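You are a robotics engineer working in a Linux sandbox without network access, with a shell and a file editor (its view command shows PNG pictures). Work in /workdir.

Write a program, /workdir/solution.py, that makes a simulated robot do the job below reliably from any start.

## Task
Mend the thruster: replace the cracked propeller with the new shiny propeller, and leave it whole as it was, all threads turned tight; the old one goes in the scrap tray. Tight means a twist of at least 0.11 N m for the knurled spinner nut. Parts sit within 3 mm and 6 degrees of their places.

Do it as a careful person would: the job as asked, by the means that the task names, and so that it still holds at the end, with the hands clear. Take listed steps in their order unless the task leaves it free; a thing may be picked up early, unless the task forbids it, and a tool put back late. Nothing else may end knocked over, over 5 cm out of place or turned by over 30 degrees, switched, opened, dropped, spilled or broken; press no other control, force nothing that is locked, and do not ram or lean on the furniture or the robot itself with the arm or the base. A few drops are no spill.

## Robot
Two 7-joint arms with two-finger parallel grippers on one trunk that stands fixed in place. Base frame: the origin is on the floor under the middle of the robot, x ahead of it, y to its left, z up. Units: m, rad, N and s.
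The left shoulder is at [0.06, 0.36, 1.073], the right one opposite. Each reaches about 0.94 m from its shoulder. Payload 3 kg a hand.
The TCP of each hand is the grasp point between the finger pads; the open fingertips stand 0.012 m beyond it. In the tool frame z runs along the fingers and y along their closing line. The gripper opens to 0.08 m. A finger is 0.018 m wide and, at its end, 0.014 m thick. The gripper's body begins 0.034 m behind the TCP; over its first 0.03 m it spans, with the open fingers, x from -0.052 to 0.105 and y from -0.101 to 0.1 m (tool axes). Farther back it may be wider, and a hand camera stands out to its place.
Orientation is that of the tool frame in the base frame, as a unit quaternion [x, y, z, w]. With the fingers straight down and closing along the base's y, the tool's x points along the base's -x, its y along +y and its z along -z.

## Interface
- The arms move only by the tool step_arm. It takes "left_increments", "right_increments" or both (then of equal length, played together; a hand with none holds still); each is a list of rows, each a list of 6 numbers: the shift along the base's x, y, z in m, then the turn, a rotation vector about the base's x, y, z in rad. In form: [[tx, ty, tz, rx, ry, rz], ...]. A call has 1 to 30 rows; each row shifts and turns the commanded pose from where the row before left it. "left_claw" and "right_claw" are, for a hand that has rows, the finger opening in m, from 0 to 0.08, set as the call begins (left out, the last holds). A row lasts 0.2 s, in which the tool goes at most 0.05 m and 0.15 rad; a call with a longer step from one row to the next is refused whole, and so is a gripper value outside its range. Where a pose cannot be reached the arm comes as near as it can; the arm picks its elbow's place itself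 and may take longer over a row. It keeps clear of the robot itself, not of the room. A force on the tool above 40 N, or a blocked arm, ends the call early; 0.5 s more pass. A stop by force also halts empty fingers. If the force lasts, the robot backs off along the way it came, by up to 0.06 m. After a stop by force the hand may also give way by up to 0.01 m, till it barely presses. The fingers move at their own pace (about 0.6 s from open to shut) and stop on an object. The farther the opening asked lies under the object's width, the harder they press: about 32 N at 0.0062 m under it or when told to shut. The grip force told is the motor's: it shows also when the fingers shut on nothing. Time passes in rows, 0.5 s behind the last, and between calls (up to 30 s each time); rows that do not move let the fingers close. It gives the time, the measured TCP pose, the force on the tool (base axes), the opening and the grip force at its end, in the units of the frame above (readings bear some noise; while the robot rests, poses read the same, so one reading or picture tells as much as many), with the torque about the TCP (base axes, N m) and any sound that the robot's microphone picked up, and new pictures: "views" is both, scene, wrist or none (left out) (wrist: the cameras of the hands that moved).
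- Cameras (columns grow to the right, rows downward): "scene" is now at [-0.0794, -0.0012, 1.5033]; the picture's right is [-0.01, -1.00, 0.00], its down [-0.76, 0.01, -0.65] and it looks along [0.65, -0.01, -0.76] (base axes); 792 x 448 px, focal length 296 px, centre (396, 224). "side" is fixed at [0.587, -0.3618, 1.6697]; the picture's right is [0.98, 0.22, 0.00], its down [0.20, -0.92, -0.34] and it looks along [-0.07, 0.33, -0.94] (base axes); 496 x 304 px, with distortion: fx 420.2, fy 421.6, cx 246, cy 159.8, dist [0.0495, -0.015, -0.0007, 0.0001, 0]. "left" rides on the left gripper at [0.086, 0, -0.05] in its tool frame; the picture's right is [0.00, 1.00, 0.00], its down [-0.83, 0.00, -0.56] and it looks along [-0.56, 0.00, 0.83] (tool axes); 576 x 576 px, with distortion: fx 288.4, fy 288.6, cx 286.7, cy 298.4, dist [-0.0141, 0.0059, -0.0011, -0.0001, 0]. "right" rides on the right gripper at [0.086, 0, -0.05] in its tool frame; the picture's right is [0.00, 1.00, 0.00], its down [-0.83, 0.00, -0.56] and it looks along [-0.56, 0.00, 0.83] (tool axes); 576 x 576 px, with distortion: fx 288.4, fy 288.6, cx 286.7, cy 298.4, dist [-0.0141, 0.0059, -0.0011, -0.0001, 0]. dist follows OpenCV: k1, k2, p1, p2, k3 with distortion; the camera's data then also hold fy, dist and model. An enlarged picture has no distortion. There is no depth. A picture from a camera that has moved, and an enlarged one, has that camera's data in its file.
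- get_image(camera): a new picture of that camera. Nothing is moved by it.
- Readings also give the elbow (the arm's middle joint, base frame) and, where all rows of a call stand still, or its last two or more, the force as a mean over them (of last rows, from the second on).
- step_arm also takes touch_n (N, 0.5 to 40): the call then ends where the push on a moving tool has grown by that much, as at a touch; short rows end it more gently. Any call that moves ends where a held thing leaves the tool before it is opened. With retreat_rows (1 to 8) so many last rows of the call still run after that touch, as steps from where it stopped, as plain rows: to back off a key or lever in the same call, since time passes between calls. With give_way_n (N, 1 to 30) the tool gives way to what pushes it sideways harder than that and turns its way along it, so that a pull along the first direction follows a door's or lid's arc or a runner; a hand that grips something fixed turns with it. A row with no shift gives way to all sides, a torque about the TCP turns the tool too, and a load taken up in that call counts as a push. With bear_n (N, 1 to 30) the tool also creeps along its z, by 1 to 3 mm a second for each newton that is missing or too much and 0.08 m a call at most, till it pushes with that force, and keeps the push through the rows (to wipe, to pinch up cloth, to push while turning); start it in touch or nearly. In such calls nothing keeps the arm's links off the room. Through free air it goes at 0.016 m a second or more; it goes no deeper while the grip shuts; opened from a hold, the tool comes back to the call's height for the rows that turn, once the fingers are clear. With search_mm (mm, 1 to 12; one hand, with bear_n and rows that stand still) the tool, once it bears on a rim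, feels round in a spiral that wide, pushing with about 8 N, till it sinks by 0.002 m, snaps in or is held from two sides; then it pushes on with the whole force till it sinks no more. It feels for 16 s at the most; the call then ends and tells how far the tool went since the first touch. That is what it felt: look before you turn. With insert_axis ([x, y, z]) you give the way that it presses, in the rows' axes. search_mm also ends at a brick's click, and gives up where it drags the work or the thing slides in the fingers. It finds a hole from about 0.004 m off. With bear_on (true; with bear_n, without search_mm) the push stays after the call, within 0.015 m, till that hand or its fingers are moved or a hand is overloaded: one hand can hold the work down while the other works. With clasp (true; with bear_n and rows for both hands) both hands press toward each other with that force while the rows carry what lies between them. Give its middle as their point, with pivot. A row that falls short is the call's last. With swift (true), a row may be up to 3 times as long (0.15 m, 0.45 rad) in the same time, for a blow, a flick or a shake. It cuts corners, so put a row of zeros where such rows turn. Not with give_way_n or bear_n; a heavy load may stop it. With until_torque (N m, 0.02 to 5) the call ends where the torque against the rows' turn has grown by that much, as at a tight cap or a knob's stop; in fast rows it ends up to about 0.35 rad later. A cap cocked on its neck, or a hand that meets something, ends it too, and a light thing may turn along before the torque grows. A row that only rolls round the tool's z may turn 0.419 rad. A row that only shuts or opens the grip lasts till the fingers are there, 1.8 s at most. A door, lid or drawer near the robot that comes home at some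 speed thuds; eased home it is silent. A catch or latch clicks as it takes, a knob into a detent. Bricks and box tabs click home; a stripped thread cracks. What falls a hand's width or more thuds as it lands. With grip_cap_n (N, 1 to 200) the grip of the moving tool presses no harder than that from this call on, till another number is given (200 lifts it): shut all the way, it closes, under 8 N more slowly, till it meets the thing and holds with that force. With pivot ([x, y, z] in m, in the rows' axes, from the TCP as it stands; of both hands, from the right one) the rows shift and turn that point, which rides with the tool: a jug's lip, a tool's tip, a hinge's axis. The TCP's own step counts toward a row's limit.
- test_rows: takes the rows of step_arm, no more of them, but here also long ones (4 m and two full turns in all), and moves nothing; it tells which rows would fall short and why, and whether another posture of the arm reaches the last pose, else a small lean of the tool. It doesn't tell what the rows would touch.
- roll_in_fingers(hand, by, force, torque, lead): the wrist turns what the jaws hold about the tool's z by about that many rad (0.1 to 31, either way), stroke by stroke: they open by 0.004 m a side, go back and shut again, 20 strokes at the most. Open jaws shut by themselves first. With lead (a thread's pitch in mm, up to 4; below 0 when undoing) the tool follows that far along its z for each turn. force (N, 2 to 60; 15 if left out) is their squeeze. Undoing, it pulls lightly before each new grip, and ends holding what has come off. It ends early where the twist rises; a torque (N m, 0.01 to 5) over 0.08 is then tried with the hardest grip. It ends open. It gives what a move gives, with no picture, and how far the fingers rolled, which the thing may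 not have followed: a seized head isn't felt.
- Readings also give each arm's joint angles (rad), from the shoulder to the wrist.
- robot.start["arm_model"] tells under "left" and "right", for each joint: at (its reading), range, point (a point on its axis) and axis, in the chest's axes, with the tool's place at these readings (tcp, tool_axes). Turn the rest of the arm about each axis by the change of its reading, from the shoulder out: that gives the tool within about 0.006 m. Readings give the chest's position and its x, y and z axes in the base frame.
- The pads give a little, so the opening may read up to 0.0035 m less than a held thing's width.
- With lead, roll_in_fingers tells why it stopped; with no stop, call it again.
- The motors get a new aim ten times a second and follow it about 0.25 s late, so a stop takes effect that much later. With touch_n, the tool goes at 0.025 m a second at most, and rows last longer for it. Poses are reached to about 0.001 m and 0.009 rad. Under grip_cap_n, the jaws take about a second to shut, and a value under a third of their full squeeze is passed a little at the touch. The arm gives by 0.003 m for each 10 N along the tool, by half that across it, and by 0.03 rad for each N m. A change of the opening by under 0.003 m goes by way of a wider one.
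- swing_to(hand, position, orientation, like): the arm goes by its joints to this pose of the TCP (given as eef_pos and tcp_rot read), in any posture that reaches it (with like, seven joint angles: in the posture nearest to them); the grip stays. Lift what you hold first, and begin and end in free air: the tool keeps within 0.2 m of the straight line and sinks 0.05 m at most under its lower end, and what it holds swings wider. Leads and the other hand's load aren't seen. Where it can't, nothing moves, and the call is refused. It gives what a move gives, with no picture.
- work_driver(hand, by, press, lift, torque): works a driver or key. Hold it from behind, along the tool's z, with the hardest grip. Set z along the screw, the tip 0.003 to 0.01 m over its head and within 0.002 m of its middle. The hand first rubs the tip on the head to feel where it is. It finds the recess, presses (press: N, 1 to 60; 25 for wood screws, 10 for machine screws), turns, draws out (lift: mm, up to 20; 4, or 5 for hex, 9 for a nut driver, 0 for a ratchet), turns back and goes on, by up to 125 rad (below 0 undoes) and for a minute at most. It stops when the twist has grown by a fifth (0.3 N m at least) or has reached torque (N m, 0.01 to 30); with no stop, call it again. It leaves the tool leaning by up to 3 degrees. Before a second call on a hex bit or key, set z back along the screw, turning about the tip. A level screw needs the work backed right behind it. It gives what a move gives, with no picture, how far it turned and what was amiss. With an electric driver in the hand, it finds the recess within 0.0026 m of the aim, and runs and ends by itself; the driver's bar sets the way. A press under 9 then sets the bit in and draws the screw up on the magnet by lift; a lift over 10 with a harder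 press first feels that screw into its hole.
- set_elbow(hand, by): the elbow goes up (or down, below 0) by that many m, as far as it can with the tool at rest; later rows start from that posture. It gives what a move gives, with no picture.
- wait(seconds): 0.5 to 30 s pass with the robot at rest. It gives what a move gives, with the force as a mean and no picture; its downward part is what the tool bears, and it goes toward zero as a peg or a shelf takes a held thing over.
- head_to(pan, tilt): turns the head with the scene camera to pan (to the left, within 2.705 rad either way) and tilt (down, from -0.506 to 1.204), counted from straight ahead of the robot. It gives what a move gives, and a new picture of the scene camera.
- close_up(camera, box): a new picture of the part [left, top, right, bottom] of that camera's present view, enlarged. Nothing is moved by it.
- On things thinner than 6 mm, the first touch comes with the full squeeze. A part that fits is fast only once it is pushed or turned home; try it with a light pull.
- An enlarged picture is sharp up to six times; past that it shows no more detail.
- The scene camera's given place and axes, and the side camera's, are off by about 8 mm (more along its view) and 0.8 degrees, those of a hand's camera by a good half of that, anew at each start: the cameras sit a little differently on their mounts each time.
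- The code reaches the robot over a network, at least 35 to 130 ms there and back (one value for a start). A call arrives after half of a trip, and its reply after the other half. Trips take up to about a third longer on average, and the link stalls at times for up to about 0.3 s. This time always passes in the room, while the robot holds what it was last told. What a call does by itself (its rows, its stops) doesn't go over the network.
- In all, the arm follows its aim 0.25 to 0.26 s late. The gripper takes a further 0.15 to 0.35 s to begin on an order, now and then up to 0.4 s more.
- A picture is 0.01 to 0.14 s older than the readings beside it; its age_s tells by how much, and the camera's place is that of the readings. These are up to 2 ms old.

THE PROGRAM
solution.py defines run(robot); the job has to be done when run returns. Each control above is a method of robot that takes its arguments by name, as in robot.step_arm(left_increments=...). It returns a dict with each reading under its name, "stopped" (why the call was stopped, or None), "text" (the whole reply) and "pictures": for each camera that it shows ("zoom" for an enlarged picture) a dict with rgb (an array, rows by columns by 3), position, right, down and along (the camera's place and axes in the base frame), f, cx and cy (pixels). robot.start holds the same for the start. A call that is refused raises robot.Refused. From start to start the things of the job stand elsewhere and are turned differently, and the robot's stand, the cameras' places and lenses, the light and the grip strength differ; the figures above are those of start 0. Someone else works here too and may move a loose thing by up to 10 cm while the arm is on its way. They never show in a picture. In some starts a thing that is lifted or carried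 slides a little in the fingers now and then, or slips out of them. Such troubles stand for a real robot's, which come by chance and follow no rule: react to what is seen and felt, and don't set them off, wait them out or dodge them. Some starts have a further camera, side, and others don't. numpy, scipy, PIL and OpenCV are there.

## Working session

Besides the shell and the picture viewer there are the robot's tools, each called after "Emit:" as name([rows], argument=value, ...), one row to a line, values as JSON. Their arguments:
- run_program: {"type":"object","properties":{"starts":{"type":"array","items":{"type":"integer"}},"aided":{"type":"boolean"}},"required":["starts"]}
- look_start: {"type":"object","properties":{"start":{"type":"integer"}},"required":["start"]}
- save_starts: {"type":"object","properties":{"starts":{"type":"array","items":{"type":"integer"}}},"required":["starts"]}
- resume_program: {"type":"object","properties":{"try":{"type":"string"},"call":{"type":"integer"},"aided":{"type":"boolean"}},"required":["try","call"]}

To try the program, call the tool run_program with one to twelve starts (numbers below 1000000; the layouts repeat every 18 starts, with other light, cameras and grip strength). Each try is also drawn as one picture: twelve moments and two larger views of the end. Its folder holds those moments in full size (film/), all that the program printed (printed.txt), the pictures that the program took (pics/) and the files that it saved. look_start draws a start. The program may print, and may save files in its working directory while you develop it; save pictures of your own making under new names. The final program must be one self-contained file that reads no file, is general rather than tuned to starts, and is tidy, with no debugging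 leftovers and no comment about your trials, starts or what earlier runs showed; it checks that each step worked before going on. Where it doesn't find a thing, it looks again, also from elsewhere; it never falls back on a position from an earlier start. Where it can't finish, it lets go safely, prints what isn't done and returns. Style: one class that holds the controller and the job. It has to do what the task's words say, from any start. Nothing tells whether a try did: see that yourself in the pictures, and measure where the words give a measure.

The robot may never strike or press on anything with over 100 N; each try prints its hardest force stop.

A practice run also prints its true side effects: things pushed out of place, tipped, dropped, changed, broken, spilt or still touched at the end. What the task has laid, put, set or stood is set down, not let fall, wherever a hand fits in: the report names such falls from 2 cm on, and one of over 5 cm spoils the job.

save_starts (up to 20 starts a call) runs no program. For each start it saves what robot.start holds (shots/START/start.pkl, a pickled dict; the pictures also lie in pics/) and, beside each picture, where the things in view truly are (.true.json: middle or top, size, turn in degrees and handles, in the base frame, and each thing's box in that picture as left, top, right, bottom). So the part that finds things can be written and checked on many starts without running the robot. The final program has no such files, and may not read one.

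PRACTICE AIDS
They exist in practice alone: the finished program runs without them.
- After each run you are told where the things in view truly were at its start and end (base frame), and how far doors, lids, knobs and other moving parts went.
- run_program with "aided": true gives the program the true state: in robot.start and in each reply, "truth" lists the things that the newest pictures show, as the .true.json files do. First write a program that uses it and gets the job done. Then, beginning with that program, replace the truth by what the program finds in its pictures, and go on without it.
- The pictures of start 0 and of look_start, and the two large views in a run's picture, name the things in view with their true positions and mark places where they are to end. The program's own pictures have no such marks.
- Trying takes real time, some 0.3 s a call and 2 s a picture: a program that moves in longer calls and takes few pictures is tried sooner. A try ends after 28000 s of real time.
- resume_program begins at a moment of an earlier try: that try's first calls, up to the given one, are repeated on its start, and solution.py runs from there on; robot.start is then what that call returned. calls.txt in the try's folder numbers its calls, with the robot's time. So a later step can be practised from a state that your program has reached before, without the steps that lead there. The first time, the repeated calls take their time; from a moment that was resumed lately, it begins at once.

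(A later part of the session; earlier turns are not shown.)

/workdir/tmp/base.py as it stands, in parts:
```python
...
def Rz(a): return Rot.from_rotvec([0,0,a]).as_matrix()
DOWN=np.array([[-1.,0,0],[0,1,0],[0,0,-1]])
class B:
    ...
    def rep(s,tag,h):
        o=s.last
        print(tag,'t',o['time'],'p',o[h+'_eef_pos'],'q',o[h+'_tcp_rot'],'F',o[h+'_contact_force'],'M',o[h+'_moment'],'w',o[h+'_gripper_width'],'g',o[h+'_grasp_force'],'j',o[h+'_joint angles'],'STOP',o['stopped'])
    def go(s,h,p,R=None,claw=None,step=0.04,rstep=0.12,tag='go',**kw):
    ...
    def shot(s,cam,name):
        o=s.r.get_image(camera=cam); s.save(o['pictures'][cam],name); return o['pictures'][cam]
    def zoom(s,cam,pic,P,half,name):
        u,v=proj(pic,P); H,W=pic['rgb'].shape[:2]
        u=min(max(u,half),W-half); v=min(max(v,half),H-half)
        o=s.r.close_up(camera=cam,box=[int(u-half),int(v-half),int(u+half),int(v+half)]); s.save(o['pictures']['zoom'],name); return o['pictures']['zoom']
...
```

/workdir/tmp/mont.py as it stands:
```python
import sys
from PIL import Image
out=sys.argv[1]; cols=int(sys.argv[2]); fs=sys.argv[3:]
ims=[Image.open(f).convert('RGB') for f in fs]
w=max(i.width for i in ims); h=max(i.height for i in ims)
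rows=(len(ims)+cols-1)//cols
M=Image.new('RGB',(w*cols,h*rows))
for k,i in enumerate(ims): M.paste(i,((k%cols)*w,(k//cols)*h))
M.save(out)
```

View /workdir/tmp/m2.png

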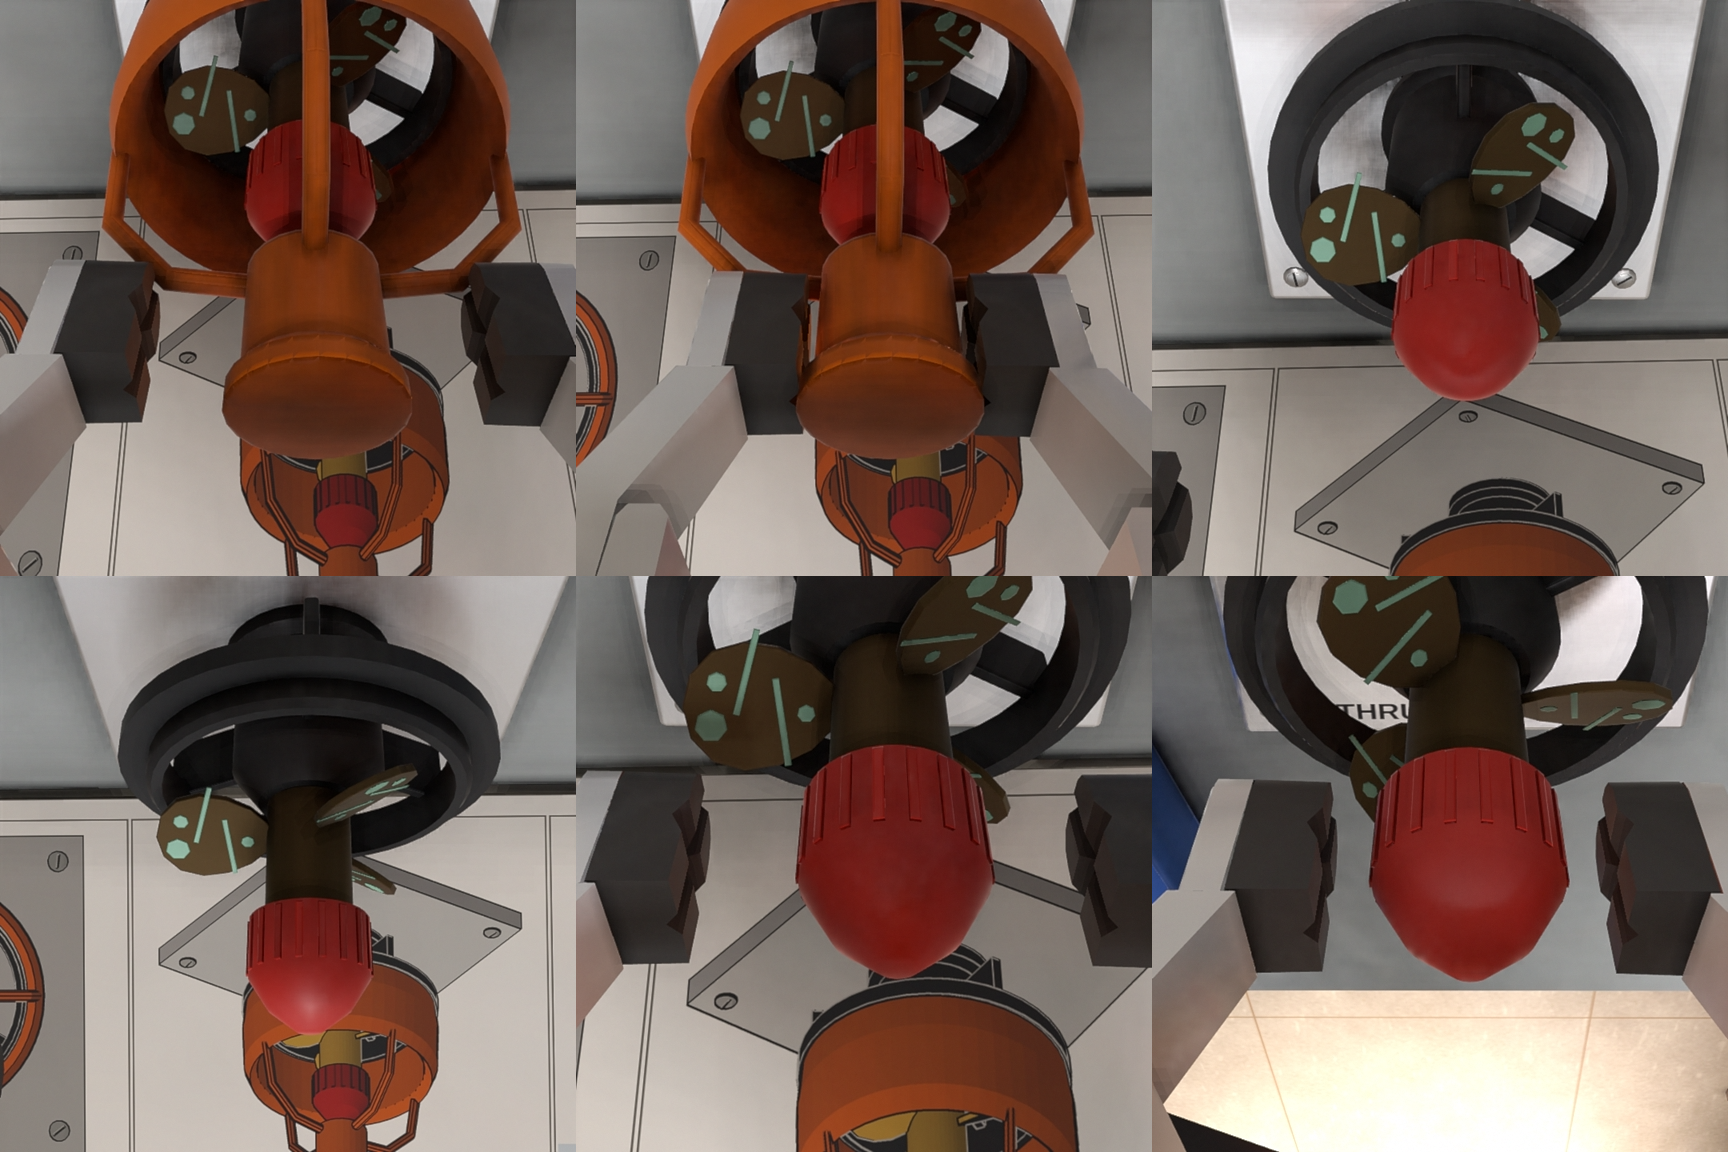

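```bash
cd /workdir; cat >> tmp/base.py <<'E'
def extra(o):
    t=o['text'].split('\n'); i=[k for k,l in enumerate(t) if l.startswith('head pan')]
    return t[i[0]+1:] if i else t
def truth(robot,b,cam='right'):
    o=robot.get_image(camera=cam)
    tr=o.get('truth',[])
    if isinstance(tr,dict): tr=tr.get('things',tr)
    for t in tr:
        if 'centre' in t and ('prop' in t['name'] or 'nut' in t['name'] or 'guard' in t['name']): print('   T',t['name'],t['centre'],t['yaw'],t['tilt'],t['foot_top_z'])
E
cat tmp/base.py > solution.py; cat >> solution.py <<'E'
def run(robot):
    b=B.__new__(B); b.r=robot; b.p={}; b.R={}; h='right'
    b.last=robot.wait(seconds=0.5)
    C=np.array([0.6364,0,0.0]); Z=np.array([0,0,1.])
    f=np.array([np.cos(np.pi/4),np.sin(np.pi/4),0]); side=np.array([-f[1],f[0],0])
    R=Rz(np.radians(45))@DOWN
    for i in range(8):
        o=b.last=robot.roll_in_fingers(hand=h,by=-6.28,force=20,lead=-1.0); b.rep('roll',h); print(extra(o))
        truth(robot,b)
        if o['right_grasp_force']>3: break
    p=b.shot(h,'a0'); b.zoom(h,p,C+Z*0.82,110,'a1')
    b.go(h,C+Z*0.87,step=0.005,touch_n=8)
    p=b.shot(h,'b0'); b.zoom(h,p,C+Z*0.82,110,'b1')
    truth(robot,b)
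E
```

```text
(no output)
```

Emit:
resume_program(try="003_start0", call=37, aided=true)

```text
start 0: the program ran to its end; ended at 256 s after 19 calls; force stops 0; side effects: th nut is still touched; picture: runs/004_start0/film.png
truly, at the start (base frame, m): shiny propeller middle [0.722, -0.217, 0.753], turned 78.0 degrees; knurled spinner nut middle [0.636, 0.0, 0.825], turned -45.0 degrees; duct guard middle [0.636, 0.0, 0.823], turned -45.0 degrees; cracked propeller middle [0.641, -0.004, 0.801], turned -45.0 degrees; scrap tray top [0.462, 0.014, 0.744], turned -35.0 degrees; thruster leaflet middle [0.747, 0.131, 0.873], turned -43.0 degrees; scrap tray middle [0.462, 0.014, 0.752], turned -35.0 degrees
truly, at the end (base frame, m): shiny propeller middle [0.722, -0.217, 0.753], turned 78.0 degrees; knurled spinner nut middle [0.637, 0.001, 0.867], turned 138.0 degrees; duct guard middle [0.708, -0.114, 0.782], turned -45.0 degrees; cracked propeller middle [0.641, -0.004, 0.801], turned -45.0 degrees; scrap tray top [0.462, 0.014, 0.744], turned -35.0 degrees; thruster leaflet middle [0.747, 0.131, 0.873], turned -43.0 degrees; scrap tray middle [0.462, 0.014, 0.752], turned -35.0 degrees
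301] q [0.928, 0.371, -0.004, -0.005] F [0.6, -0.3, -0.3] M [0.0, 0.0, 0.0] w 0.0353 g 0.1 j [-0.038, 0.88, 0.714, 1.635, -0.684, 0.901, -2.965] STOP None
['fingers rolled: -6.283', 'strokes: 3']
   T shiny propeller [0.722, -0.217, 0.753] 78.0 0 [0.74, 0.766]
   T knurled spinner nut [0.636, 0.0, 0.829] -62.0 0 [0.818, 0.84]
   T duct guard [0.708, -0.114, 0.782] -45.0 0 [0.74, 0.825]
   T cracked propeller [0.641, -0.004, 0.801] -45.0 0 [0.788, 0.814]
roll t 203.0 p [0.6362, -0.0, 0.8326] q [0.929, 0.369, -0.004, -0.005] F [-0.2, 0.5, 0.4] M [-0.01, 0.01, -0.04] w 0.0352 g 0.1 j [-0.04, 0.873, 0.714, 1.637, -0.679, 0.902, -2.962] STOP None
['fingers rolled: -6.283', 'strokes: 3']
   T shiny propeller [0.722, -0.217, 0.753] 78.0 0 [0.74, 0.766]
   T knurled spinner nut [0.636, 0.0, 0.83] -63.0 0 [0.819, 0.841]
   T duct guard [0.708, -0.114, 0.782] -45.0 0 [0.74, 0.825]
   T cracked propeller [0.641, -0.004, 0.801] -45.0 0 [0.788, 0.814]
roll t 234.8 p [0.6366, -0.0002, 0.8341] q [0.929, 0.37, -0.006, -0.004] F [0.3, 0.8, -0.6] M [0.01, -0.01, 0.0] w 0.035 g 0.0 j [-0.035, 0.871, 0.71, 1.634, -0.67, 0.909, -2.969] STOP None
['fingers rolled: -6.283', 'strokes: 3']
   T shiny propeller [0.722, -0.217, 0.753] 78.0 0 [0.74, 0.766]
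   T knurled spinner nut [0.636, 0.0, 0.831] -63.0 0 [0.82, 0.842]
   T duct guard [0.708, -0.114, 0.782] -45.0 0 [0.74, 0.825]
   T cracked propeller [0.641, -0.004, 0.801] -45.0 0 [0.788, 0.814]
roll t 252.3 p [0.6365, -0.0005, 0.8397] q [0.852, 0.524, -0.005, -0.006] F [-0.7, -0.1, -0.6] M [0.04, 0.0, -0.01] w 0.0221 g 18.1 j [-0.08, 0.888, 0.771, 1.632, -0.717, 0.939, -3.293] STOP it has come off its thread and is still held
['fingers rolled: -3.491', 'strokes: 2', 'stopped: it has come off its thread and is still held']
   T shiny propeller [0.722, -0.217, 0.753] 78.0 0 [0.74, 0.766]
   T knurled spinner nut [0.637, 0.0, 0.837] 138.0 2 [0.826, 0.849]
   T duct guard [0.708, -0.114, 0.782] -45.0 0 [0.74, 0.825]
   T cracked propeller [0.641, -0.004, 0.801] -45.0 0 [0.788, 0.814]
go t 254.8 p [0.6364, 0.0004, 0.8704] q [0.852, 0.524, -0.005, -0.006] F [-0.3, 0.4, 0.6] M [0.02, 0.03, 0.01] w 0.0217 g 31.6 j [-0.099, 0.843, 0.803, 1.635, -0.686, 0.979, -3.306] STOP None
   T shiny propeller [0.722, -0.217, 0.753] 78.0 0 [0.74, 0.766]
   T knurled spinner nut [0.637, 0.001, 0.867] 138.0 2 [0.856, 0.879]
   T duct guard [0.708, -0.114, 0.782] -45.0 0 [0.74, 0.825]
   T cracked propeller [0.641, -0.004, 0.801] -45.0 0 [0.788, 0.814]
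```

```bash
cd /workdir; tail -3 runs/004_start0/calls.txt; cat tmp/base.py > solution.py; cat >> solution.py <<'E'
def run(robot):
    b=B.__new__(B); b.r=robot; b.p={}; b.R={}; h='right'
    b.last=robot.wait(seconds=0.5)
    C=np.array([0.6364,0,0.0]); Z=np.array([0,0,1.])
    f=np.array([np.cos(np.pi/4),np.sin(np.pi/4),0]); side=np.array([-f[1],f[0],0])
    R=Rz(np.radians(45))@DOWN
    b.go(h,C+Z*0.90,Rz(np.radians(135))@DOWN)
    b.go(h,C+Z*0.90,R)
    N=C-side*0.06-f*0.11
    b.go(h,N+Z*0.90,R)
    b.go(h,N+Z*0.77,R)
    b.go(h,N+Z*0.745,R,step=0.003,touch_n=3)
    b.last=robot.step_arm(right_increments=[[0]*6]*3,right_claw=0.05); b.rep('open',h)
    p=b.shot(h,'a0'); b.zoom(h,p,N+Z*0.75,110,'a1')
    b.go(h,N+Z*0.90,R)
    truth(robot,b)
    b.go(h,C+Z*0.86,R)
    p=b.shot(h,'b0'); b.zoom(h,p,C+Z*0.81,80,'b1')
    b.go(h,C+Z*0.83,R,claw=0.04)
    b.go(h,C+Z*0.813,R,step=0.005,touch_n=4)
    b.last=robot.step_arm(right_increments=[[0]*6]*3,right_claw=0.0); b.rep('grip',h)
    p=b.shot(h,'c0'); b.zoom(h,p,C+Z*0.81,110,'c1')
    for i in range(3):
        b.last=robot.step_arm(right_increments=[[0,0,0.002,0,0,0],[0]*6,[0]*6],touch_n=20); b.rep('lift',h); print(extra(b.last))
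    b.go(h,C+Z*0.87,R,step=0.005,touch_n=10); print(extra(b.last))
    p=b.shot(h,'d0'); b.zoom(h,p,C+Z*0.83,130,'d1')
    truth(robot,b)
    T=np.array([0.462,0.014,0])
    b.go(h,T+Z*0.87,R)
    b.go(h,T+Z*0.79,R)
    b.go(h,T+Z*0.76,R,step=0.003,touch_n=3)
    b.last=robot.step_arm(right_increments=[[0]*6]*3,right_claw=0.04); b.rep('open',h)
    b.go(h,T+Z*0.87,R)
    p=b.shot(h,'e0'); 
    b.go(h,C+Z*0.87,R,claw=0.08)
    b.go(h,C+Z*0.84,R)
    p=b.shot(h,'f0'); b.zoom(h,p,C+Z*0.805,60,'f1')
    R2=Rot.from_rotvec(-side*np.radians(25)).as_matrix()@R
    b.go(h,C-f*0.02+Z*0.835,R2)
    p=b.shot(h,'g0'); b.zoom(h,p,C+Z*0.805,70,'g1')
    b.go(h,C+f*0.07+Z*0.89,R)
    p=b.shot(h,'h0'); b.zoom(h,p,C+Z*0.805,70,'h1')
    b.go(h,C+Z*0.89,R)
    truth(robot,b)
E
```

```text
54 255.0 s get_image
55 255.3 s close_up
56 255.5 s get_image
```

Emit:
resume_program(try="004_start0", call=56, aided=true)

```text
start 0: the program ran to its end; ended at 303 s after 44 calls; force stops 0; side effects: none; picture: runs/005_start0/film.png
truly, at the start (base frame, m): shiny propeller middle [0.722, -0.217, 0.753], turned 78.0 degrees; knurled spinner nut middle [0.636, 0.0, 0.825], turned -45.0 degrees; duct guard middle [0.636, 0.0, 0.823], turned -45.0 degrees; cracked propeller middle [0.641, -0.004, 0.801], turned -45.0 degrees; scrap tray top [0.462, 0.014, 0.744], turned -35.0 degrees; thruster leaflet middle [0.747, 0.131, 0.873], turned -43.0 degrees; scrap tray middle [0.462, 0.014, 0.752], turned -35.0 degrees
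truly, at the end (base frame, m): shiny propeller middle [0.722, -0.217, 0.753], turned 78.0 degrees; knurled spinner nut middle [0.6, -0.121, 0.751], turned -60.0 degrees; duct guard middle [0.708, -0.114, 0.782], turned -45.0 degrees; cracked propeller middle [0.469, 0.008, 0.757], turned -48.0 degrees; scrap tray top [0.462, 0.014, 0.744], turned -35.0 degrees; thruster leaflet middle [0.747, 0.131, 0.873], turned -43.0 degrees; scrap tray middle [0.462, 0.014, 0.752], turned -35.0 degrees
led spinner nut [0.6, -0.121, 0.751] -60.0 0 [0.74, 0.762]
   T duct guard [0.708, -0.114, 0.782] -45.0 0 [0.74, 0.825]
   T cracked propeller [0.64, -0.007, 0.86] -44.0 0 [0.846, 0.873]
go t 287.3 p [0.4632, 0.0124, 0.8691] q [-0.384, 0.924, -0.002, -0.001] F [-0.2, -0.4, -1.3] M [0.06, 0.05, 0.03] w 0.0174 g 31.7 j [0.456, 0.332, 0.284, 2.224, -0.169, 0.609, 0.079] STOP None
go t 289.1 p [0.4615, 0.0143, 0.79] q [-0.38, 0.925, 0.002, 0.001] F [0.6, 0.4, -0.7] M [0.0, -0.05, -0.03] w 0.0174 g 31.8 j [0.501, 0.515, 0.225, 2.201, -0.25, 0.445, 0.147] STOP None
go t 291.6 p [0.4623, 0.0143, 0.7694] q [-0.384, 0.924, 0.002, 0.001] F [0.9, 1.3, 0.1] M [-0.03, -0.02, -0.04] w 0.0174 g 32.1 j [0.515, 0.569, 0.206, 2.183, -0.271, 0.41, 0.152] STOP stopped in row 10 (right hand): the force on the tool changed by as much as was asked; the commanded pose now lies on the row's line, as far along as the tool got
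open t 293.9 p [0.4624, 0.0152, 0.7695] q [-0.384, 0.924, 0.001, 0.001] F [0.8, -0.5, 0.9] M [-0.04, -0.05, -0.04] w 0.0397 g 0.4 j [0.517, 0.569, 0.206, 2.182, -0.271, 0.412, 0.154] STOP None
go t 295.1 p [0.461, 0.0144, 0.8692] q [-0.384, 0.924, 0.0, -0.002] F [0.8, -0.4, 0.8] M [-0.01, 0.05, -0.01] w 0.0394 g 0.0 j [0.449, 0.332, 0.297, 2.225, -0.166, 0.607, 0.079] STOP None
go t 296.9 p [0.6376, -0.0001, 0.8716] q [-0.38, 0.925, -0.001, -0.002] F [0.0, 0.4, 0.6] M [0.0, -0.04, 0.02] w 0.0795 g 0.1 j [0.363, 0.653, 0.223, 1.672, -0.183, 0.841, -0.115] STOP None
go t 297.7 p [0.6348, 0.0003, 0.8406] q [-0.384, 0.923, 0.002, 0.003] F [0.9, 0.5, 0.5] M [-0.02, -0.03, -0.01] w 0.0795 g 0.1 j [0.367, 0.696, 0.218, 1.689, -0.194, 0.77, -0.115] STOP None
go t 299.7 p [0.6234, -0.0137, 0.8326] q [-0.373, 0.903, 0.079, 0.2] F [0.8, -0.4, -0.9] M [-0.01, -0.03, 0.03] w 0.0795 g 0.0 j [0.269, 0.62, 0.253, 2.059, -0.195, 0.065, -0.147] STOP None
go t 301.6 p [0.6854, 0.0482, 0.8912] q [-0.382, 0.924, 0.002, -0.002] F [0.6, 0.2, -0.1] M [0.01, -0.02, 0.01] w 0.0795 g 0.0 j [0.422, 0.84, 0.222, 1.286, -0.185, 1.038, -0.117] STOP None
go t 303.1 p [0.637, 0.0018, 0.8906] q [-0.381, 0.925, 0.002, 0.002] F [0.6, 0.0, 0.5] M [0.0, 0.02, 0.01] w 0.0795 g 0.0 j [0.356, 0.62, 0.236, 1.676, -0.173, 0.862, -0.12] STOP None
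   T shiny propeller [0.722, -0.217, 0.753] 78.0 0 [0.74, 0.766]
   T knurled spinner nut [0.6, -0.121, 0.751] -60.0 0 [0.74, 0.762]
   T duct guard [0.708, -0.114, 0.782] -45.0 0 [0.74, 0.825]
   T cracked propeller [0.469, 0.008, 0.757] -48.0 0 [0.744, 0.77]
```

```bash
cd /workdir/runs/005_start0; head -26 printed.txt | cut -c1-130; tail -2 calls.txt;  python3 /workdir/tmp/mont.py /workdir/tmp/m2.png 3 b1.png c1.png d1.png f1.png g1.png h1.png
```

```text
go t 260.4 p [0.6357, 0.0011, 0.9009] q [0.926, -0.379, 0.002, 0.0] F [-0.8, 1.1, -0.7] M [-0.02, -0.01, 0.01] w 0.0215 g 31.2 j [
go t 263.8 p [0.6368, -0.001, 0.899] q [-0.383, 0.924, 0.001, 0.0] F [0.4, -0.3, -0.6] M [0.02, -0.02, -0.01] w 0.0215 g 31.5 j [0
go t 265.1 p [0.6003, -0.1196, 0.9014] q [-0.381, 0.925, 0.002, 0.002] F [-0.2, -0.1, 0.2] M [0.0, 0.03, 0.0] w 0.0215 g 31.3 j [0
go t 266.5 p [0.6026, -0.1211, 0.7688] q [-0.382, 0.924, 0.001, 0.0] F [-0.9, -0.2, -0.2] M [-0.01, -0.02, 0.02] w 0.0214 g 31.1 j
go t 268.5 p [0.6004, -0.1205, 0.7546] q [-0.385, 0.923, -0.003, -0.003] F [0.0, -0.3, -0.3] M [0.01, 0.03, -0.04] w 0.0215 g 31.7
open t 270.1 p [0.6004, -0.1205, 0.7546] q [-0.386, 0.922, -0.003, -0.003] F [-0.2, 0.2, -0.9] M [0.03, 0.01, -0.01] w 0.0497 g 0.
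go t 271.9 p [0.6028, -0.1202, 0.8997] q [-0.381, 0.925, 0.0, 0.003] F [0.5, 0.5, -1.1] M [0.0, 0.04, -0.01] w 0.0497 g 0.0 j [0.2
   T shiny propeller [0.722, -0.217, 0.753] 78.0 0 [0.74, 0.766]
   T knurled spinner nut [0.6, -0.121, 0.751] -60.0 0 [0.74, 0.762]
   T duct guard [0.708, -0.114, 0.782] -45.0 0 [0.74, 0.825]
   T cracked propeller [0.641, -0.004, 0.801] -45.0 0 [0.788, 0.814]
go t 273.4 p [0.634, 0.0017, 0.8604] q [-0.381, 0.925, -0.001, 0.0] F [0.1, -0.2, 0.1] M [0.03, -0.03, 0.0] w 0.0497 g 0.1 j [0.37
go t 275.2 p [0.6355, 0.0, 0.8307] q [-0.385, 0.923, 0.002, -0.003] F [0.4, 0.5, -0.4] M [0.01, 0.03, 0.03] w 0.0399 g 0.1 j [0.37
go t 276.6 p [0.6377, -0.0001, 0.8131] q [-0.381, 0.924, 0.0, 0.001] F [-0.2, 0.3, 2.1] M [0.05, -0.02, -0.03] w 0.0396 g 0.1 j [0
grip t 278.2 p [0.6373, 0.0004, 0.8135] q [-0.381, 0.924, 0.0, 0.002] F [-1.2, 1.6, 1.3] M [-0.01, -0.04, 0.0] w 0.0174 g 32.2 j [
lift t 279.9 p [0.6371, 0.0, 0.8134] q [-0.381, 0.924, 0.001, 0.002] F [0.2, 3.5, -1.8] M [0.08, 0.02, -0.03] w 0.0174 g 31.8 j [0
[]
lift t 281.1 p [0.6373, 0.0003, 0.8154] q [-0.381, 0.924, 0.0, 0.001] F [-2.5, 2.2, -0.8] M [-0.01, -0.05, -0.01] w 0.0174 g 31.3 
[]
lift t 282.4 p [0.6373, 0.0003, 0.8177] q [-0.381, 0.924, 0.0, 0.001] F [-2.6, 2.7, -1.3] M [0.02, -0.02, -0.02] w 0.0174 g 32.0 j
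[]
go t 285.2 p [0.6362, -0.0022, 0.8721] q [-0.384, 0.923, 0.0, 0.002] F [0.2, -0.7, -2.3] M [0.01, -0.01, 0.0] w 0.0174 g 32.0 j [0
[]
   T shiny propeller [0.722, -0.217, 0.753] 78.0 0 [0.74, 0.766]
   T knurled spinner nut [0.6, -0.121, 0.751] -60.0 0 [0.74, 0.762]
   T duct guard [0.708, -0.114, 0.782] -45.0 0 [0.74, 0.825]
99 303.1 s step_arm
100 303.1 s get_image
```

View /workdir/tmp/m2.png

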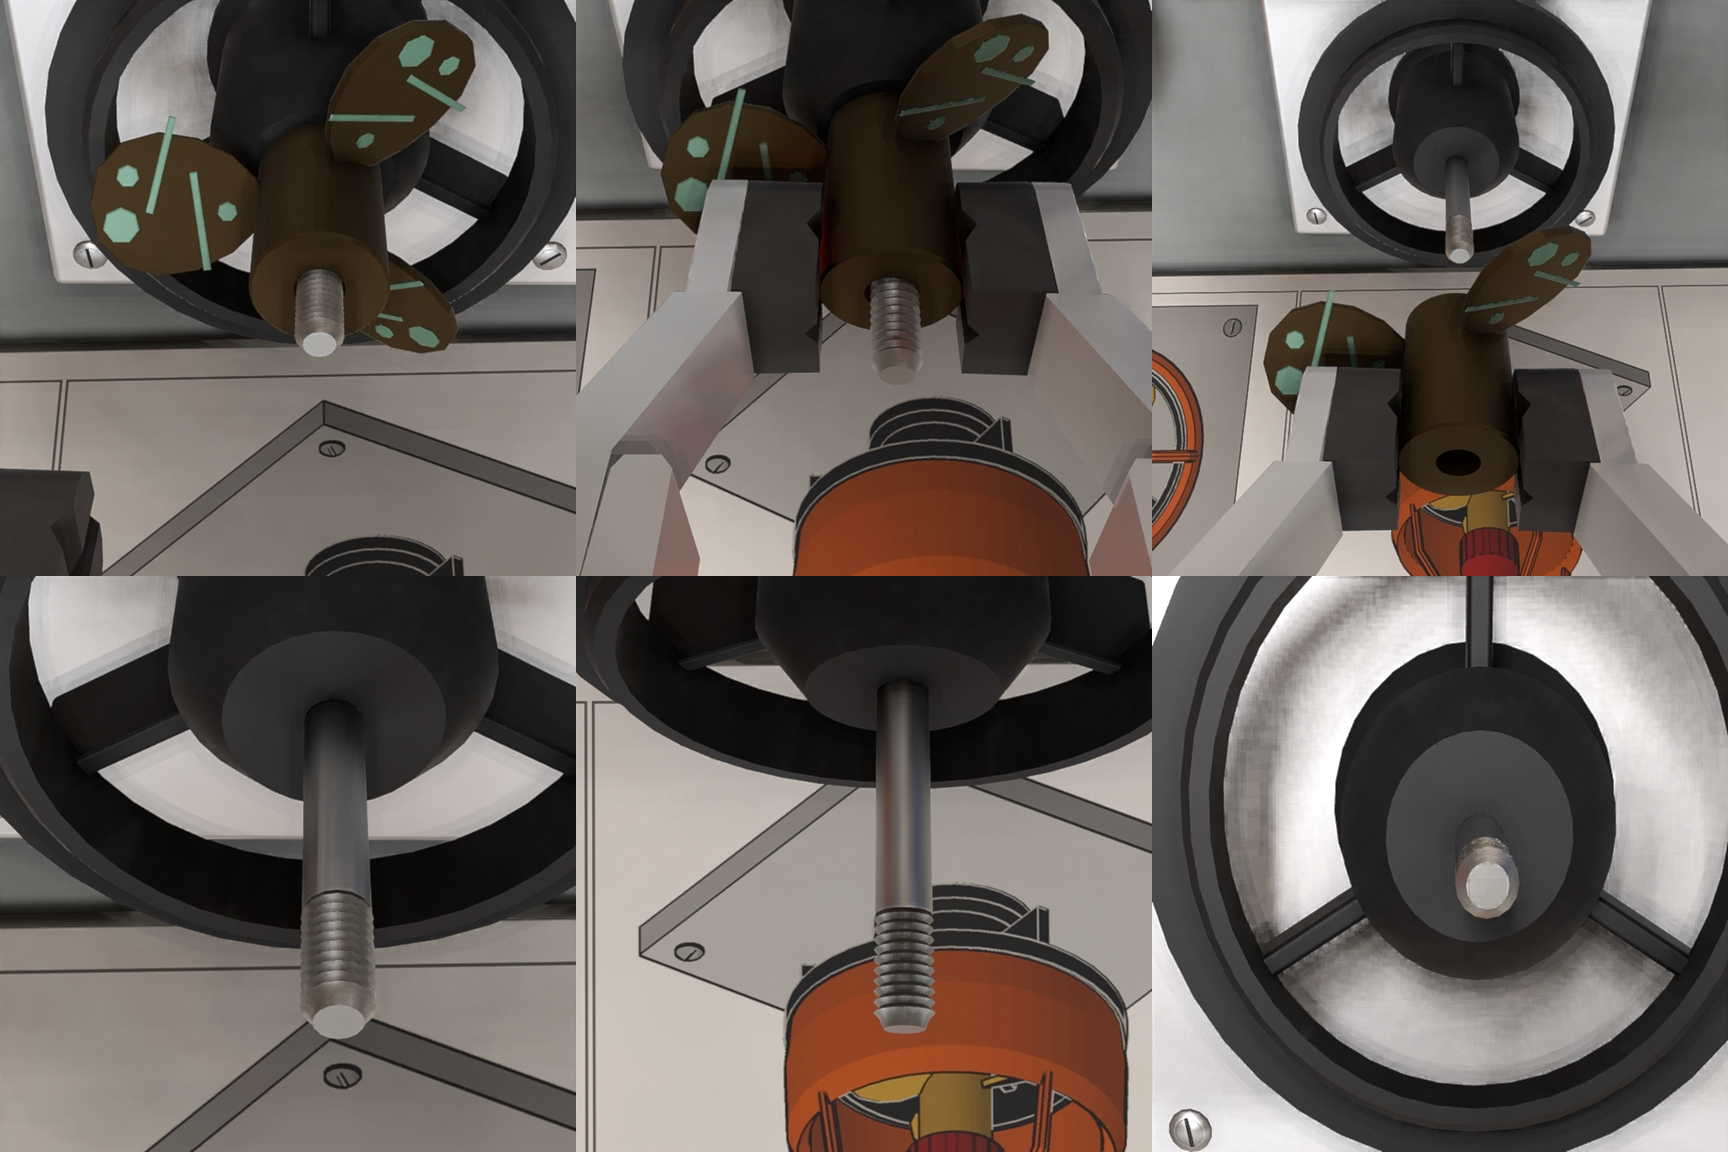

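```bash
cd /workdir; sed -i "s/print(tag,'t',o\['time'\].*/R=Rot.from_quat(o[h+'_tcp_rot']).as_matrix(); print(tag,'t',o['time'],'p',o[h+'_eef_pos'],'yaw %.1f z %.3f %.3f'%(np.degrees(np.arctan2(-R[1,0],-R[0,0])),R[0,2],R[1,2]),'F',o.get(h+'_mean force',o[h+'_contact_force']),'M',o[h+'_moment'],'w',o[h+'_gripper_width'],'g',o[h+'_grasp_force'],'j7',o[h+'_joint angles'][6],extra(o))/" tmp/base.py; cat tmp/base.py > solution.py; cat >> solution.py <<'E'
def run(robot):
    b=B.__new__(B); b.r=robot; b.p={}; b.R={}; h='right'
    b.last=robot.wait(seconds=0.5)
    C=np.array([0.6364,0,0.0]); Z=np.array([0,0,1.])
    f=np.array([np.cos(np.pi/4),np.sin(np.pi/4),0]); side=np.array([-f[1],f[0],0])
    R=Rz(np.radians(45))@DOWN
    P=np.array([0.7208,-0.2229,0]); Rp=Rz(np.radians(45+3))@DOWN
    b.go(h,P+Z*0.89,Rp,claw=0.04)
    b.go(h,P+Z*0.79,Rp)
    b.go(h,P+Z*0.78,Rp,step=0.003)
    b.go(h,P+Z*0.765,Rp,step=0.003,touch_n=4)
    b.last=robot.step_arm(right_increments=[[0]*6]*3,right_claw=0.0); b.rep('grip',h)
    p=b.shot(h,'a0'); b.zoom(h,p,P+Z*0.76,110,'a1')
    b.go(h,P+Z*0.88,Rp)
    b.go(h,C+Z*0.88,R)
    b.go(h,C+Z*0.86,R,step=0.005)
    b.go(h,C+Z*0.853,R,step=0.002)
    p=b.shot(h,'b0'); b.zoom(h,p,C+Z*0.83,110,'b1')
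    truth(robot,b)
    for z in (0.846,0.84,0.83,0.82,0.81):
        b.go(h,C+Z*z,R,step=0.002,touch_n=5)
        b.last=robot.wait(seconds=0.5); b.rep('wait',h)
    p=b.shot(h,'c0'); b.zoom(h,p,C+Z*0.81,110,'c1')
    truth(robot,b)
    b.last=robot.step_arm(right_increments=[[0]*6]*3,right_claw=0.04); b.rep('open',h)
    b.go(h,C+Z*0.88,R)
    truth(robot,b)
    N=np.array([0.6003,-0.1207,0])
    b.go(h,N+Z*0.88,R,claw=0.05)
    b.go(h,N+Z*0.78,R)
    b.go(h,N+Z*0.77,R,step=0.003)
    b.go(h,N+Z*0.755,R,step=0.003,touch_n=4)
    b.last=robot.step_arm(right_increments=[[0]*6]*3,right_claw=0.0); b.rep('grip',h)
    b.go(h,N+Z*0.88,R)
    b.go(h,C+Z*0.88,R)
    b.go(h,C+Z*0.86,R,step=0.005)
    b.go(h,C+Z*0.845,R,step=0.002)
    p=b.shot(h,'d0'); b.zoom(h,p,C+Z*0.83,110,'d1')
    truth(robot,b)
    b.go(h,C+Z*0.828,R,step=0.001,touch_n=4)
    b.last=robot.wait(seconds=0.5); b.rep('wait',h)
    truth(robot,b)
    for i in range(3):
        o=b.last=robot.roll_in_fingers(hand=h,by=20,force=20,lead=1.0,torque=0.15); b.rep('roll',h)
        truth(robot,b)
        if o['stopped']: break
    p=b.shot(h,'e0'); b.zoom(h,p,C+Z*0.82,110,'e1')
E
```

```text
(no output)
```

Emit:
resume_program(try="005_start0", call=100, aided=true)

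```text
start 0: the program ran to its end; ended at 358 s after 50 calls; force stops 0; side effects: none; picture: runs/006_start0/film.png
truly, at the start (base frame, m): shiny propeller middle [0.722, -0.217, 0.753], turned 78.0 degrees; knurled spinner nut middle [0.636, 0.0, 0.825], turned -45.0 degrees; duct guard middle [0.636, 0.0, 0.823], turned -45.0 degrees; cracked propeller middle [0.641, -0.004, 0.801], turned -45.0 degrees; scrap tray top [0.462, 0.014, 0.744], turned -35.0 degrees; thruster leaflet middle [0.747, 0.131, 0.873], turned -43.0 degrees; scrap tray middle [0.462, 0.014, 0.752], turned -35.0 degrees
truly, at the end (base frame, m): shiny propeller middle [0.639, 0.005, 0.801], turned 64.0 degrees; knurled spinner nut middle [0.628, -0.209, 0.751], turned -57.0 degrees; duct guard middle [0.708, -0.114, 0.782], turned -45.0 degrees; cracked propeller middle [0.466, 0.011, 0.757], turned -41.0 degrees; scrap tray top [0.462, 0.014, 0.744], turned -35.0 degrees; thruster leaflet middle [0.747, 0.131, 0.873], turned -43.0 degrees; scrap tray middle [0.462, 0.014, 0.752], turned -35.0 degrees
w 0.0496 g 0.0 j7 -0.276 []
go t 339.2 p [0.6, -0.121, 0.7762] yaw 45.0 z 0.000 0.000 F [0.3, 1.0, 0.1] M [0.01, 0.0, -0.01] w 0.0496 g 0.0 j7 -0.229 []
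go t 340.4 p [0.6011, -0.1201, 0.7716] yaw 45.0 z 0.000 0.000 F [-0.9, -0.4, -0.2] M [0.0, 0.0, 0.0] w 0.0496 g 0.0 j7 -0.227 []
go t 342.1 p [0.6011, -0.1207, 0.756] yaw 45.0 z 0.001 -0.002 F [-0.5, 0.4, 0.2] M [0.01, -0.01, 0.01] w 0.0496 g 0.1 j7 -0.222 []
grip t 343.9 p [0.6011, -0.1207, 0.7559] yaw 44.6 z 0.001 -0.002 F [0.08, -0.05, 0.01] M [-0.02, 0.01, -0.01] w 0.0 g 25.2 j7 -0.216 []
go t 345.3 p [0.5985, -0.1211, 0.88] yaw 45.0 z 0.004 0.002 F [0.1, -0.1, -0.5] M [0.0, -0.04, 0.01] w 0.0 g 24.7 j7 -0.276 []
go t 346.6 p [0.639, -0.0007, 0.8802] yaw 45.0 z -0.004 -0.006 F [0.1, -0.3, -0.1] M [0.04, -0.01, -0.03] w 0.0 g 24.9 j7 -0.12 []
go t 348.2 p [0.6357, 0.0015, 0.8601] yaw 45.0 z -0.002 0.006 F [-0.1, 1.1, 0.3] M [0.0, -0.07, -0.02] w 0.0 g 25.0 j7 -0.117 []
go t 350.4 p [0.6369, -0.0012, 0.8439] yaw 45.0 z 0.001 -0.002 F [-0.3, 0.3, 0.5] M [0.02, -0.03, 0.01] w 0.0 g 24.8 j7 -0.112 []
   T shiny propeller [0.639, 0.005, 0.801] 64.0 0 [0.788, 0.814]
   T knurled spinner nut [0.628, -0.209, 0.751] -57.0 0 [0.74, 0.762]
   T duct guard [0.708, -0.114, 0.782] -45.0 0 [0.74, 0.825]
   T cracked propeller [0.466, 0.011, 0.757] -41.0 0 [0.744, 0.77]
go t 353.9 p [0.6365, -0.0001, 0.8363] yaw 45.0 z 0.001 -0.002 F [-0.1, 0.0, 0.2] M [-0.03, 0.01, 0.0] w 0.0 g 25.8 j7 -0.108 ["stopped in row 11 (right hand): the force on the tool changed by as much as was asked; the commanded pose now lies on the row's line, as far along as the tool got"]
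wait t 354.9 p [0.6365, -0.0001, 0.8363] yaw 45.0 z 0.001 -0.002 F [0.07, -0.09, 0.3] M [0.03, 0.03, -0.01] w 0.0 g 24.8 j7 -0.108 []
   T shiny propeller [0.639, 0.005, 0.801] 64.0 0 [0.788, 0.814]
   T knurled spinner nut [0.628, -0.209, 0.751] -57.0 0 [0.74, 0.762]
   T duct guard [0.708, -0.114, 0.782] -45.0 0 [0.74, 0.825]
   T cracked propeller [0.466, 0.011, 0.757] -41.0 0 [0.744, 0.77]
roll t 357.1 p [0.6365, -0.0001, 0.8363] yaw 45.0 z 0.001 -0.002 F [-0.13, -0.08, 0.24] M [0.01, -0.01, 0.0] w 0.0 g 25.1 j7 -0.108 ['fingers rolled: 0.0', 'strokes: 0', 'stopped: the jaws are shut, and hold nothing']
   T shiny propeller [0.639, 0.005, 0.801] 64.0 0 [0.788, 0.814]
   T knurled spinner nut [0.628, -0.209, 0.751] -57.0 0 [0.74, 0.762]
   T duct guard [0.708, -0.114, 0.782] -45.0 0 [0.74, 0.825]
   T cracked propeller [0.466, 0.011, 0.757] -41.0 0 [0.744, 0.77]
```

```bash
cd /workdir/runs/006_start0; cat printed.txt | cut -c1-260; tail -2 calls.txt;  python3 /workdir/tmp/mont.py /workdir/tmp/m2.png 3 a1.png b1.png c1.png d1.png e1.png
```

```text
go t 306.6 p [0.7215, -0.2227, 0.8917] yaw 48.2 z -0.001 -0.003 F [0.2, 0.5, -0.3] M [-0.04, -0.02, -0.03] w 0.04 g 0.0 j7 -0.553 []
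go t 307.8 p [0.7218, -0.2245, 0.7894] yaw 48.1 z 0.004 0.002 F [0.1, -0.4, 0.2] M [0.01, -0.02, -0.01] w 0.04 g 0.1 j7 -0.538 []
go t 309.1 p [0.7184, -0.2218, 0.7793] yaw 48.2 z -0.005 0.002 F [0.0, 0.3, -1.0] M [0.0, 0.0, 0.02] w 0.04 g 0.1 j7 -0.532 []
go t 310.7 p [0.7211, -0.2218, 0.7645] yaw 47.6 z 0.005 0.002 F [-0.1, -0.4, 0.1] M [-0.03, 0.03, 0.0] w 0.04 g 0.1 j7 -0.52 []
grip t 312.3 p [0.7211, -0.2217, 0.7648] yaw 47.6 z 0.005 0.002 F [0.32, 0.17, 0.63] M [-0.01, 0.02, -0.01] w 0.0176 g 32.0 j7 -0.52 []
go t 314.0 p [0.7196, -0.2238, 0.8794] yaw 48.2 z -0.006 -0.007 F [-0.1, 0.0, -1.3] M [0.02, 0.03, -0.05] w 0.0176 g 32.0 j7 -0.548 []
go t 315.8 p [0.6373, -0.001, 0.8794] yaw 44.9 z 0.004 0.006 F [-0.3, 0.0, -1.0] M [0.06, 0.01, 0.01] w 0.0176 g 32.0 j7 -0.124 []
go t 317.1 p [0.6368, 0.0014, 0.8604] yaw 45.0 z 0.004 -0.000 F [-0.6, -0.3, -0.6] M [0.0, 0.0, 0.0] w 0.0176 g 32.2 j7 -0.113 []
go t 318.7 p [0.6363, -0.0002, 0.8518] yaw 45.0 z -0.006 -0.000 F [-0.3, 0.1, -1.0] M [-0.01, -0.02, -0.02] w 0.0176 g 32.2 j7 -0.117 []
   T shiny propeller [0.638, 0.005, 0.84] 65.0 1 [0.826, 0.854]
   T knurled spinner nut [0.6, -0.121, 0.751] -60.0 0 [0.74, 0.762]
   T duct guard [0.708, -0.114, 0.782] -45.0 0 [0.74, 0.825]
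   T cracked propeller [0.466, 0.011, 0.757] -41.0 0 [0.744, 0.77]
go t 320.4 p [0.6364, 0.0003, 0.8473] yaw 45.0 z 0.003 -0.001 F [1.6, 0.9, 0.7] M [0.06, 0.0, 0.01] w 0.0176 g 32.4 j7 -0.112 []
wait t 321.6 p [0.6364, 0.0003, 0.8473] yaw 45.0 z 0.003 -0.001 F [0.95, 1.16, 1.3] M [0.04, -0.03, 0.04] w 0.0176 g 31.8 j7 -0.112 []
go t 322.9 p [0.6364, 0.0001, 0.8412] yaw 45.0 z 0.007 0.003 F [3.9, 3.9, 1.6] M [0.06, -0.1, 0.01] w 0.0176 g 31.9 j7 -0.11 []
wait t 324.0 p [0.6364, 0.0001, 0.8411] yaw 45.0 z 0.006 0.002 F [3.52, 3.0, 0.65] M [0.05, -0.09, -0.02] w 0.0176 g 31.9 j7 -0.11 []
go t 325.8 p [0.6365, -0.0001, 0.8299] yaw 45.0 z -0.002 -0.001 F [2.8, 2.9, 1.3] M [0.04, -0.05, 0.0] w 0.0176 g 31.6 j7 -0.112 []
wait t 326.9 p [0.6365, -0.0001, 0.8298] yaw 45.0 z -0.002 -0.001 F [3.18, 3.19, 0.35] M [0.07, -0.07, -0.01] w 0.0176 g 32.0 j7 -0.112 []
go t 328.6 p [0.6364, 0.0, 0.8191] yaw 45.0 z -0.006 -0.002 F [1.4, 3.0, 0.2] M [0.06, -0.01, -0.02] w 0.0176 g 32.5 j7 -0.112 []
wait t 329.7 p [0.6364, 0.0, 0.8191] yaw 45.0 z -0.006 -0.002 F [1.56, 2.81, -0.43] M [0.02, 0.0, 0.01] w 0.0176 g 32.3 j7 -0.112 []
go t 331.4 p [0.6367, -0.0, 0.813] yaw 45.0 z -0.002 -0.001 F [-0.4, 0.7, 0.2] M [0.01, 0.01, 0.02] w 0.0176 g 32.0 j7 -0.108 ["stopped in row 5 (right hand): the force on the tool changed by as much as was asked; the commanded pose now lies on the row's line,
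wait t 332.6 p [0.6366, -0.0, 0.813] yaw 45.0 z -0.001 0.002 F [3.23, 2.81, -0.62] M [0.01, 0.0, 0.05] w 0.0176 g 32.1 j7 -0.108 []
   T shiny propeller [0.638, 0.005, 0.801] 66.0 1 [0.788, 0.815]
   T knurled spinner nut [0.6, -0.121, 0.751] -60.0 0 [0.74, 0.762]
   T duct guard [0.708, -0.114, 0.782] -45.0 0 [0.74, 0.825]
   T cracked propeller [0.466, 0.011, 0.757] -41.0 0 [0.744, 0.77]
open t 335.2 p [0.6366, 0.0001, 0.8133] yaw 45.0 z -0.002 -0.001 F [-0.14, 0.43, 0.84] M [0.02, -0.05, -0.04] w 0.0391 g 0.0 j7 -0.108 []
go t 336.4 p [0.6358, -0.002, 0.8797] yaw 45.0 z -0.002 -0.001 F [0.5, 0.6, -0.3] M [0.05, -0.02, 0.03] w 0.0394 g 0.1 j7 -0.126 []
   T shiny propeller [0.639, 0.005, 0.801] 64.0 0 [0.788, 0.814]
   T knurled spinner nut [0.6, -0.121, 0.751] -60.0 0 [0.74, 0.762]
   T duct guard [0.708, -0.114, 0.782] -45.0 0 [0.74, 0.825]
   T cracked propeller [0.466, 0.011, 0.757] -41.0 0 [0.744, 0.77]
go t 337.8 p [0.5993, -0.1194, 0.8811] yaw 45.0 z 0.003 0.003 F [-0.5, 0.4, 0.5] M [0.01, 0.01, -0.01] w 0.0496 g 0.0 j7 -0.276 []
go t 339.2 p [0.6, -0.121, 0.7762] yaw 45.0 z 0.000 0.000 F [0.3, 1.0, 0.1] M [0.01, 0.0, -0.01] w 0.0496 g 0.0 j7 -0.229 []
go t 340.4 p [0.6011, -0.1201, 0.7716] yaw 45.0 z 0.000 0.000 F [-0.9, -0.4, -0.2] M [0.0, 0.0, 0.0] w 0.0496 g 0.0 j7 -0.227 []
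go t 342.1 p [0.6011, -0.1207, 0.756] yaw 45.0 z 0.001 -0.002 F [-0.5, 0.4, 0.2] M [0.01, -0.01, 0.01] w 0.0496 g 0.1 j7 -0.222 []
grip t 343.9 p [0.6011, -0.1207, 0.7559] yaw 44.6 z 0.001 -0.002 F [0.08, -0.05, 0.01] M [-0.02, 0.01, -0.01] w 0.0 g 25.2 j7 -0.216 []
go t 345.3 p [0.5985, -0.1211, 0.88] yaw 45.0 z 0.004 0.002 F [0.1, -0.1, -0.5] M [0.0, -0.04, 0.01] w 0.0 g 24.7 j7 -0.276 []
go t 346.6 p [0.639, -0.0007, 0.8802] yaw 45.0 z -0.004 -0.006 F [0.1, -0.3, -0.1] M [0.04, -0.01, -0.03] w 0.0 g 24.9 j7 -0.12 []
go t 348.2 p [0.6357, 0.0015, 0.8601] yaw 45.0 z -0.002 0.006 F [-0.1, 1.1, 0.3] M [0.0, -0.07, -0.02] w 0.0 g 25.0 j7 -0.117 []
go t 350.4 p [0.6369, -0.0012, 0.8439] yaw 45.0 z 0.001 -0.002 F [-0.3, 0.3, 0.5] M [0.02, -0.03, 0.01] w 0.0 g 24.8 j7 -0.112 []
   T shiny propeller [0.639, 0.005, 0.801] 64.0 0 [0.788, 0.814]
   T knurled spinner nut [0.628, -0.209, 0.751] -57.0 0 [0.74, 0.762]
   T duct guard [0.708, -0.114, 0.782] -45.0 0 [0.74, 0.825]
   T cracked propeller [0.466, 0.011, 0.757] -41.0 0 [0.744, 0.77]
go t 353.9 p [0.6365, -0.0001, 0.8363] yaw 45.0 z 0.001 -0.002 F [-0.1, 0.0, 0.2] M [-0.03, 0.01, 0.0] w 0.0 g 25.8 j7 -0.108 ["stopped in row 11 (right hand): the force on the tool changed by as much as was asked; the commanded pose now lies on the row's line
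wait t 354.9 p [0.6365, -0.0001, 0.8363] yaw 45.0 z 0.001 -0.002 F [0.07, -0.09, 0.3] M [0.03, 0.03, -0.01] w 0.0 g 24.8 j7 -0.108 []
   T shiny propeller [0.639, 0.005, 0.801] 64.0 0 [0.788, 0.814]
   T knurled spinner nut [0.628, -0.209, 0.751] -57.0 0 [0.74, 0.762]
   T duct guard [0.708, -0.114, 0.782] -45.0 0 [0.74, 0.825]
   T cracked propeller [0.466, 0.011, 0.757] -41.0 0 [0.744, 0.77]
roll t 357.1 p [0.6365, -0.0001, 0.8363] yaw 45.0 z 0.001 -0.002 F [-0.13, -0.08, 0.24] M [0.01, -0.01, 0.0] w 0.0 g 25.1 j7 -0.108 ['fingers rolled: 0.0', 'strokes: 0', 'stopped: the jaws are shut, and hold nothing']
   T shiny propeller [0.639, 0.005, 0.801] 64.0 0 [0.788, 0.814]
   T knurled spinner nut [0.628, -0.209, 0.751] -57.0 0 [0.74, 0.762]
   T duct guard [0.708, -0.114, 0.782] -45.0 0 [0.74, 0.825]
   T cracked propeller [0.466, 0.011, 0.757] -41.0 0 [0.744, 0.77]
149 357.2 s get_image
150 357.5 s close_up
```

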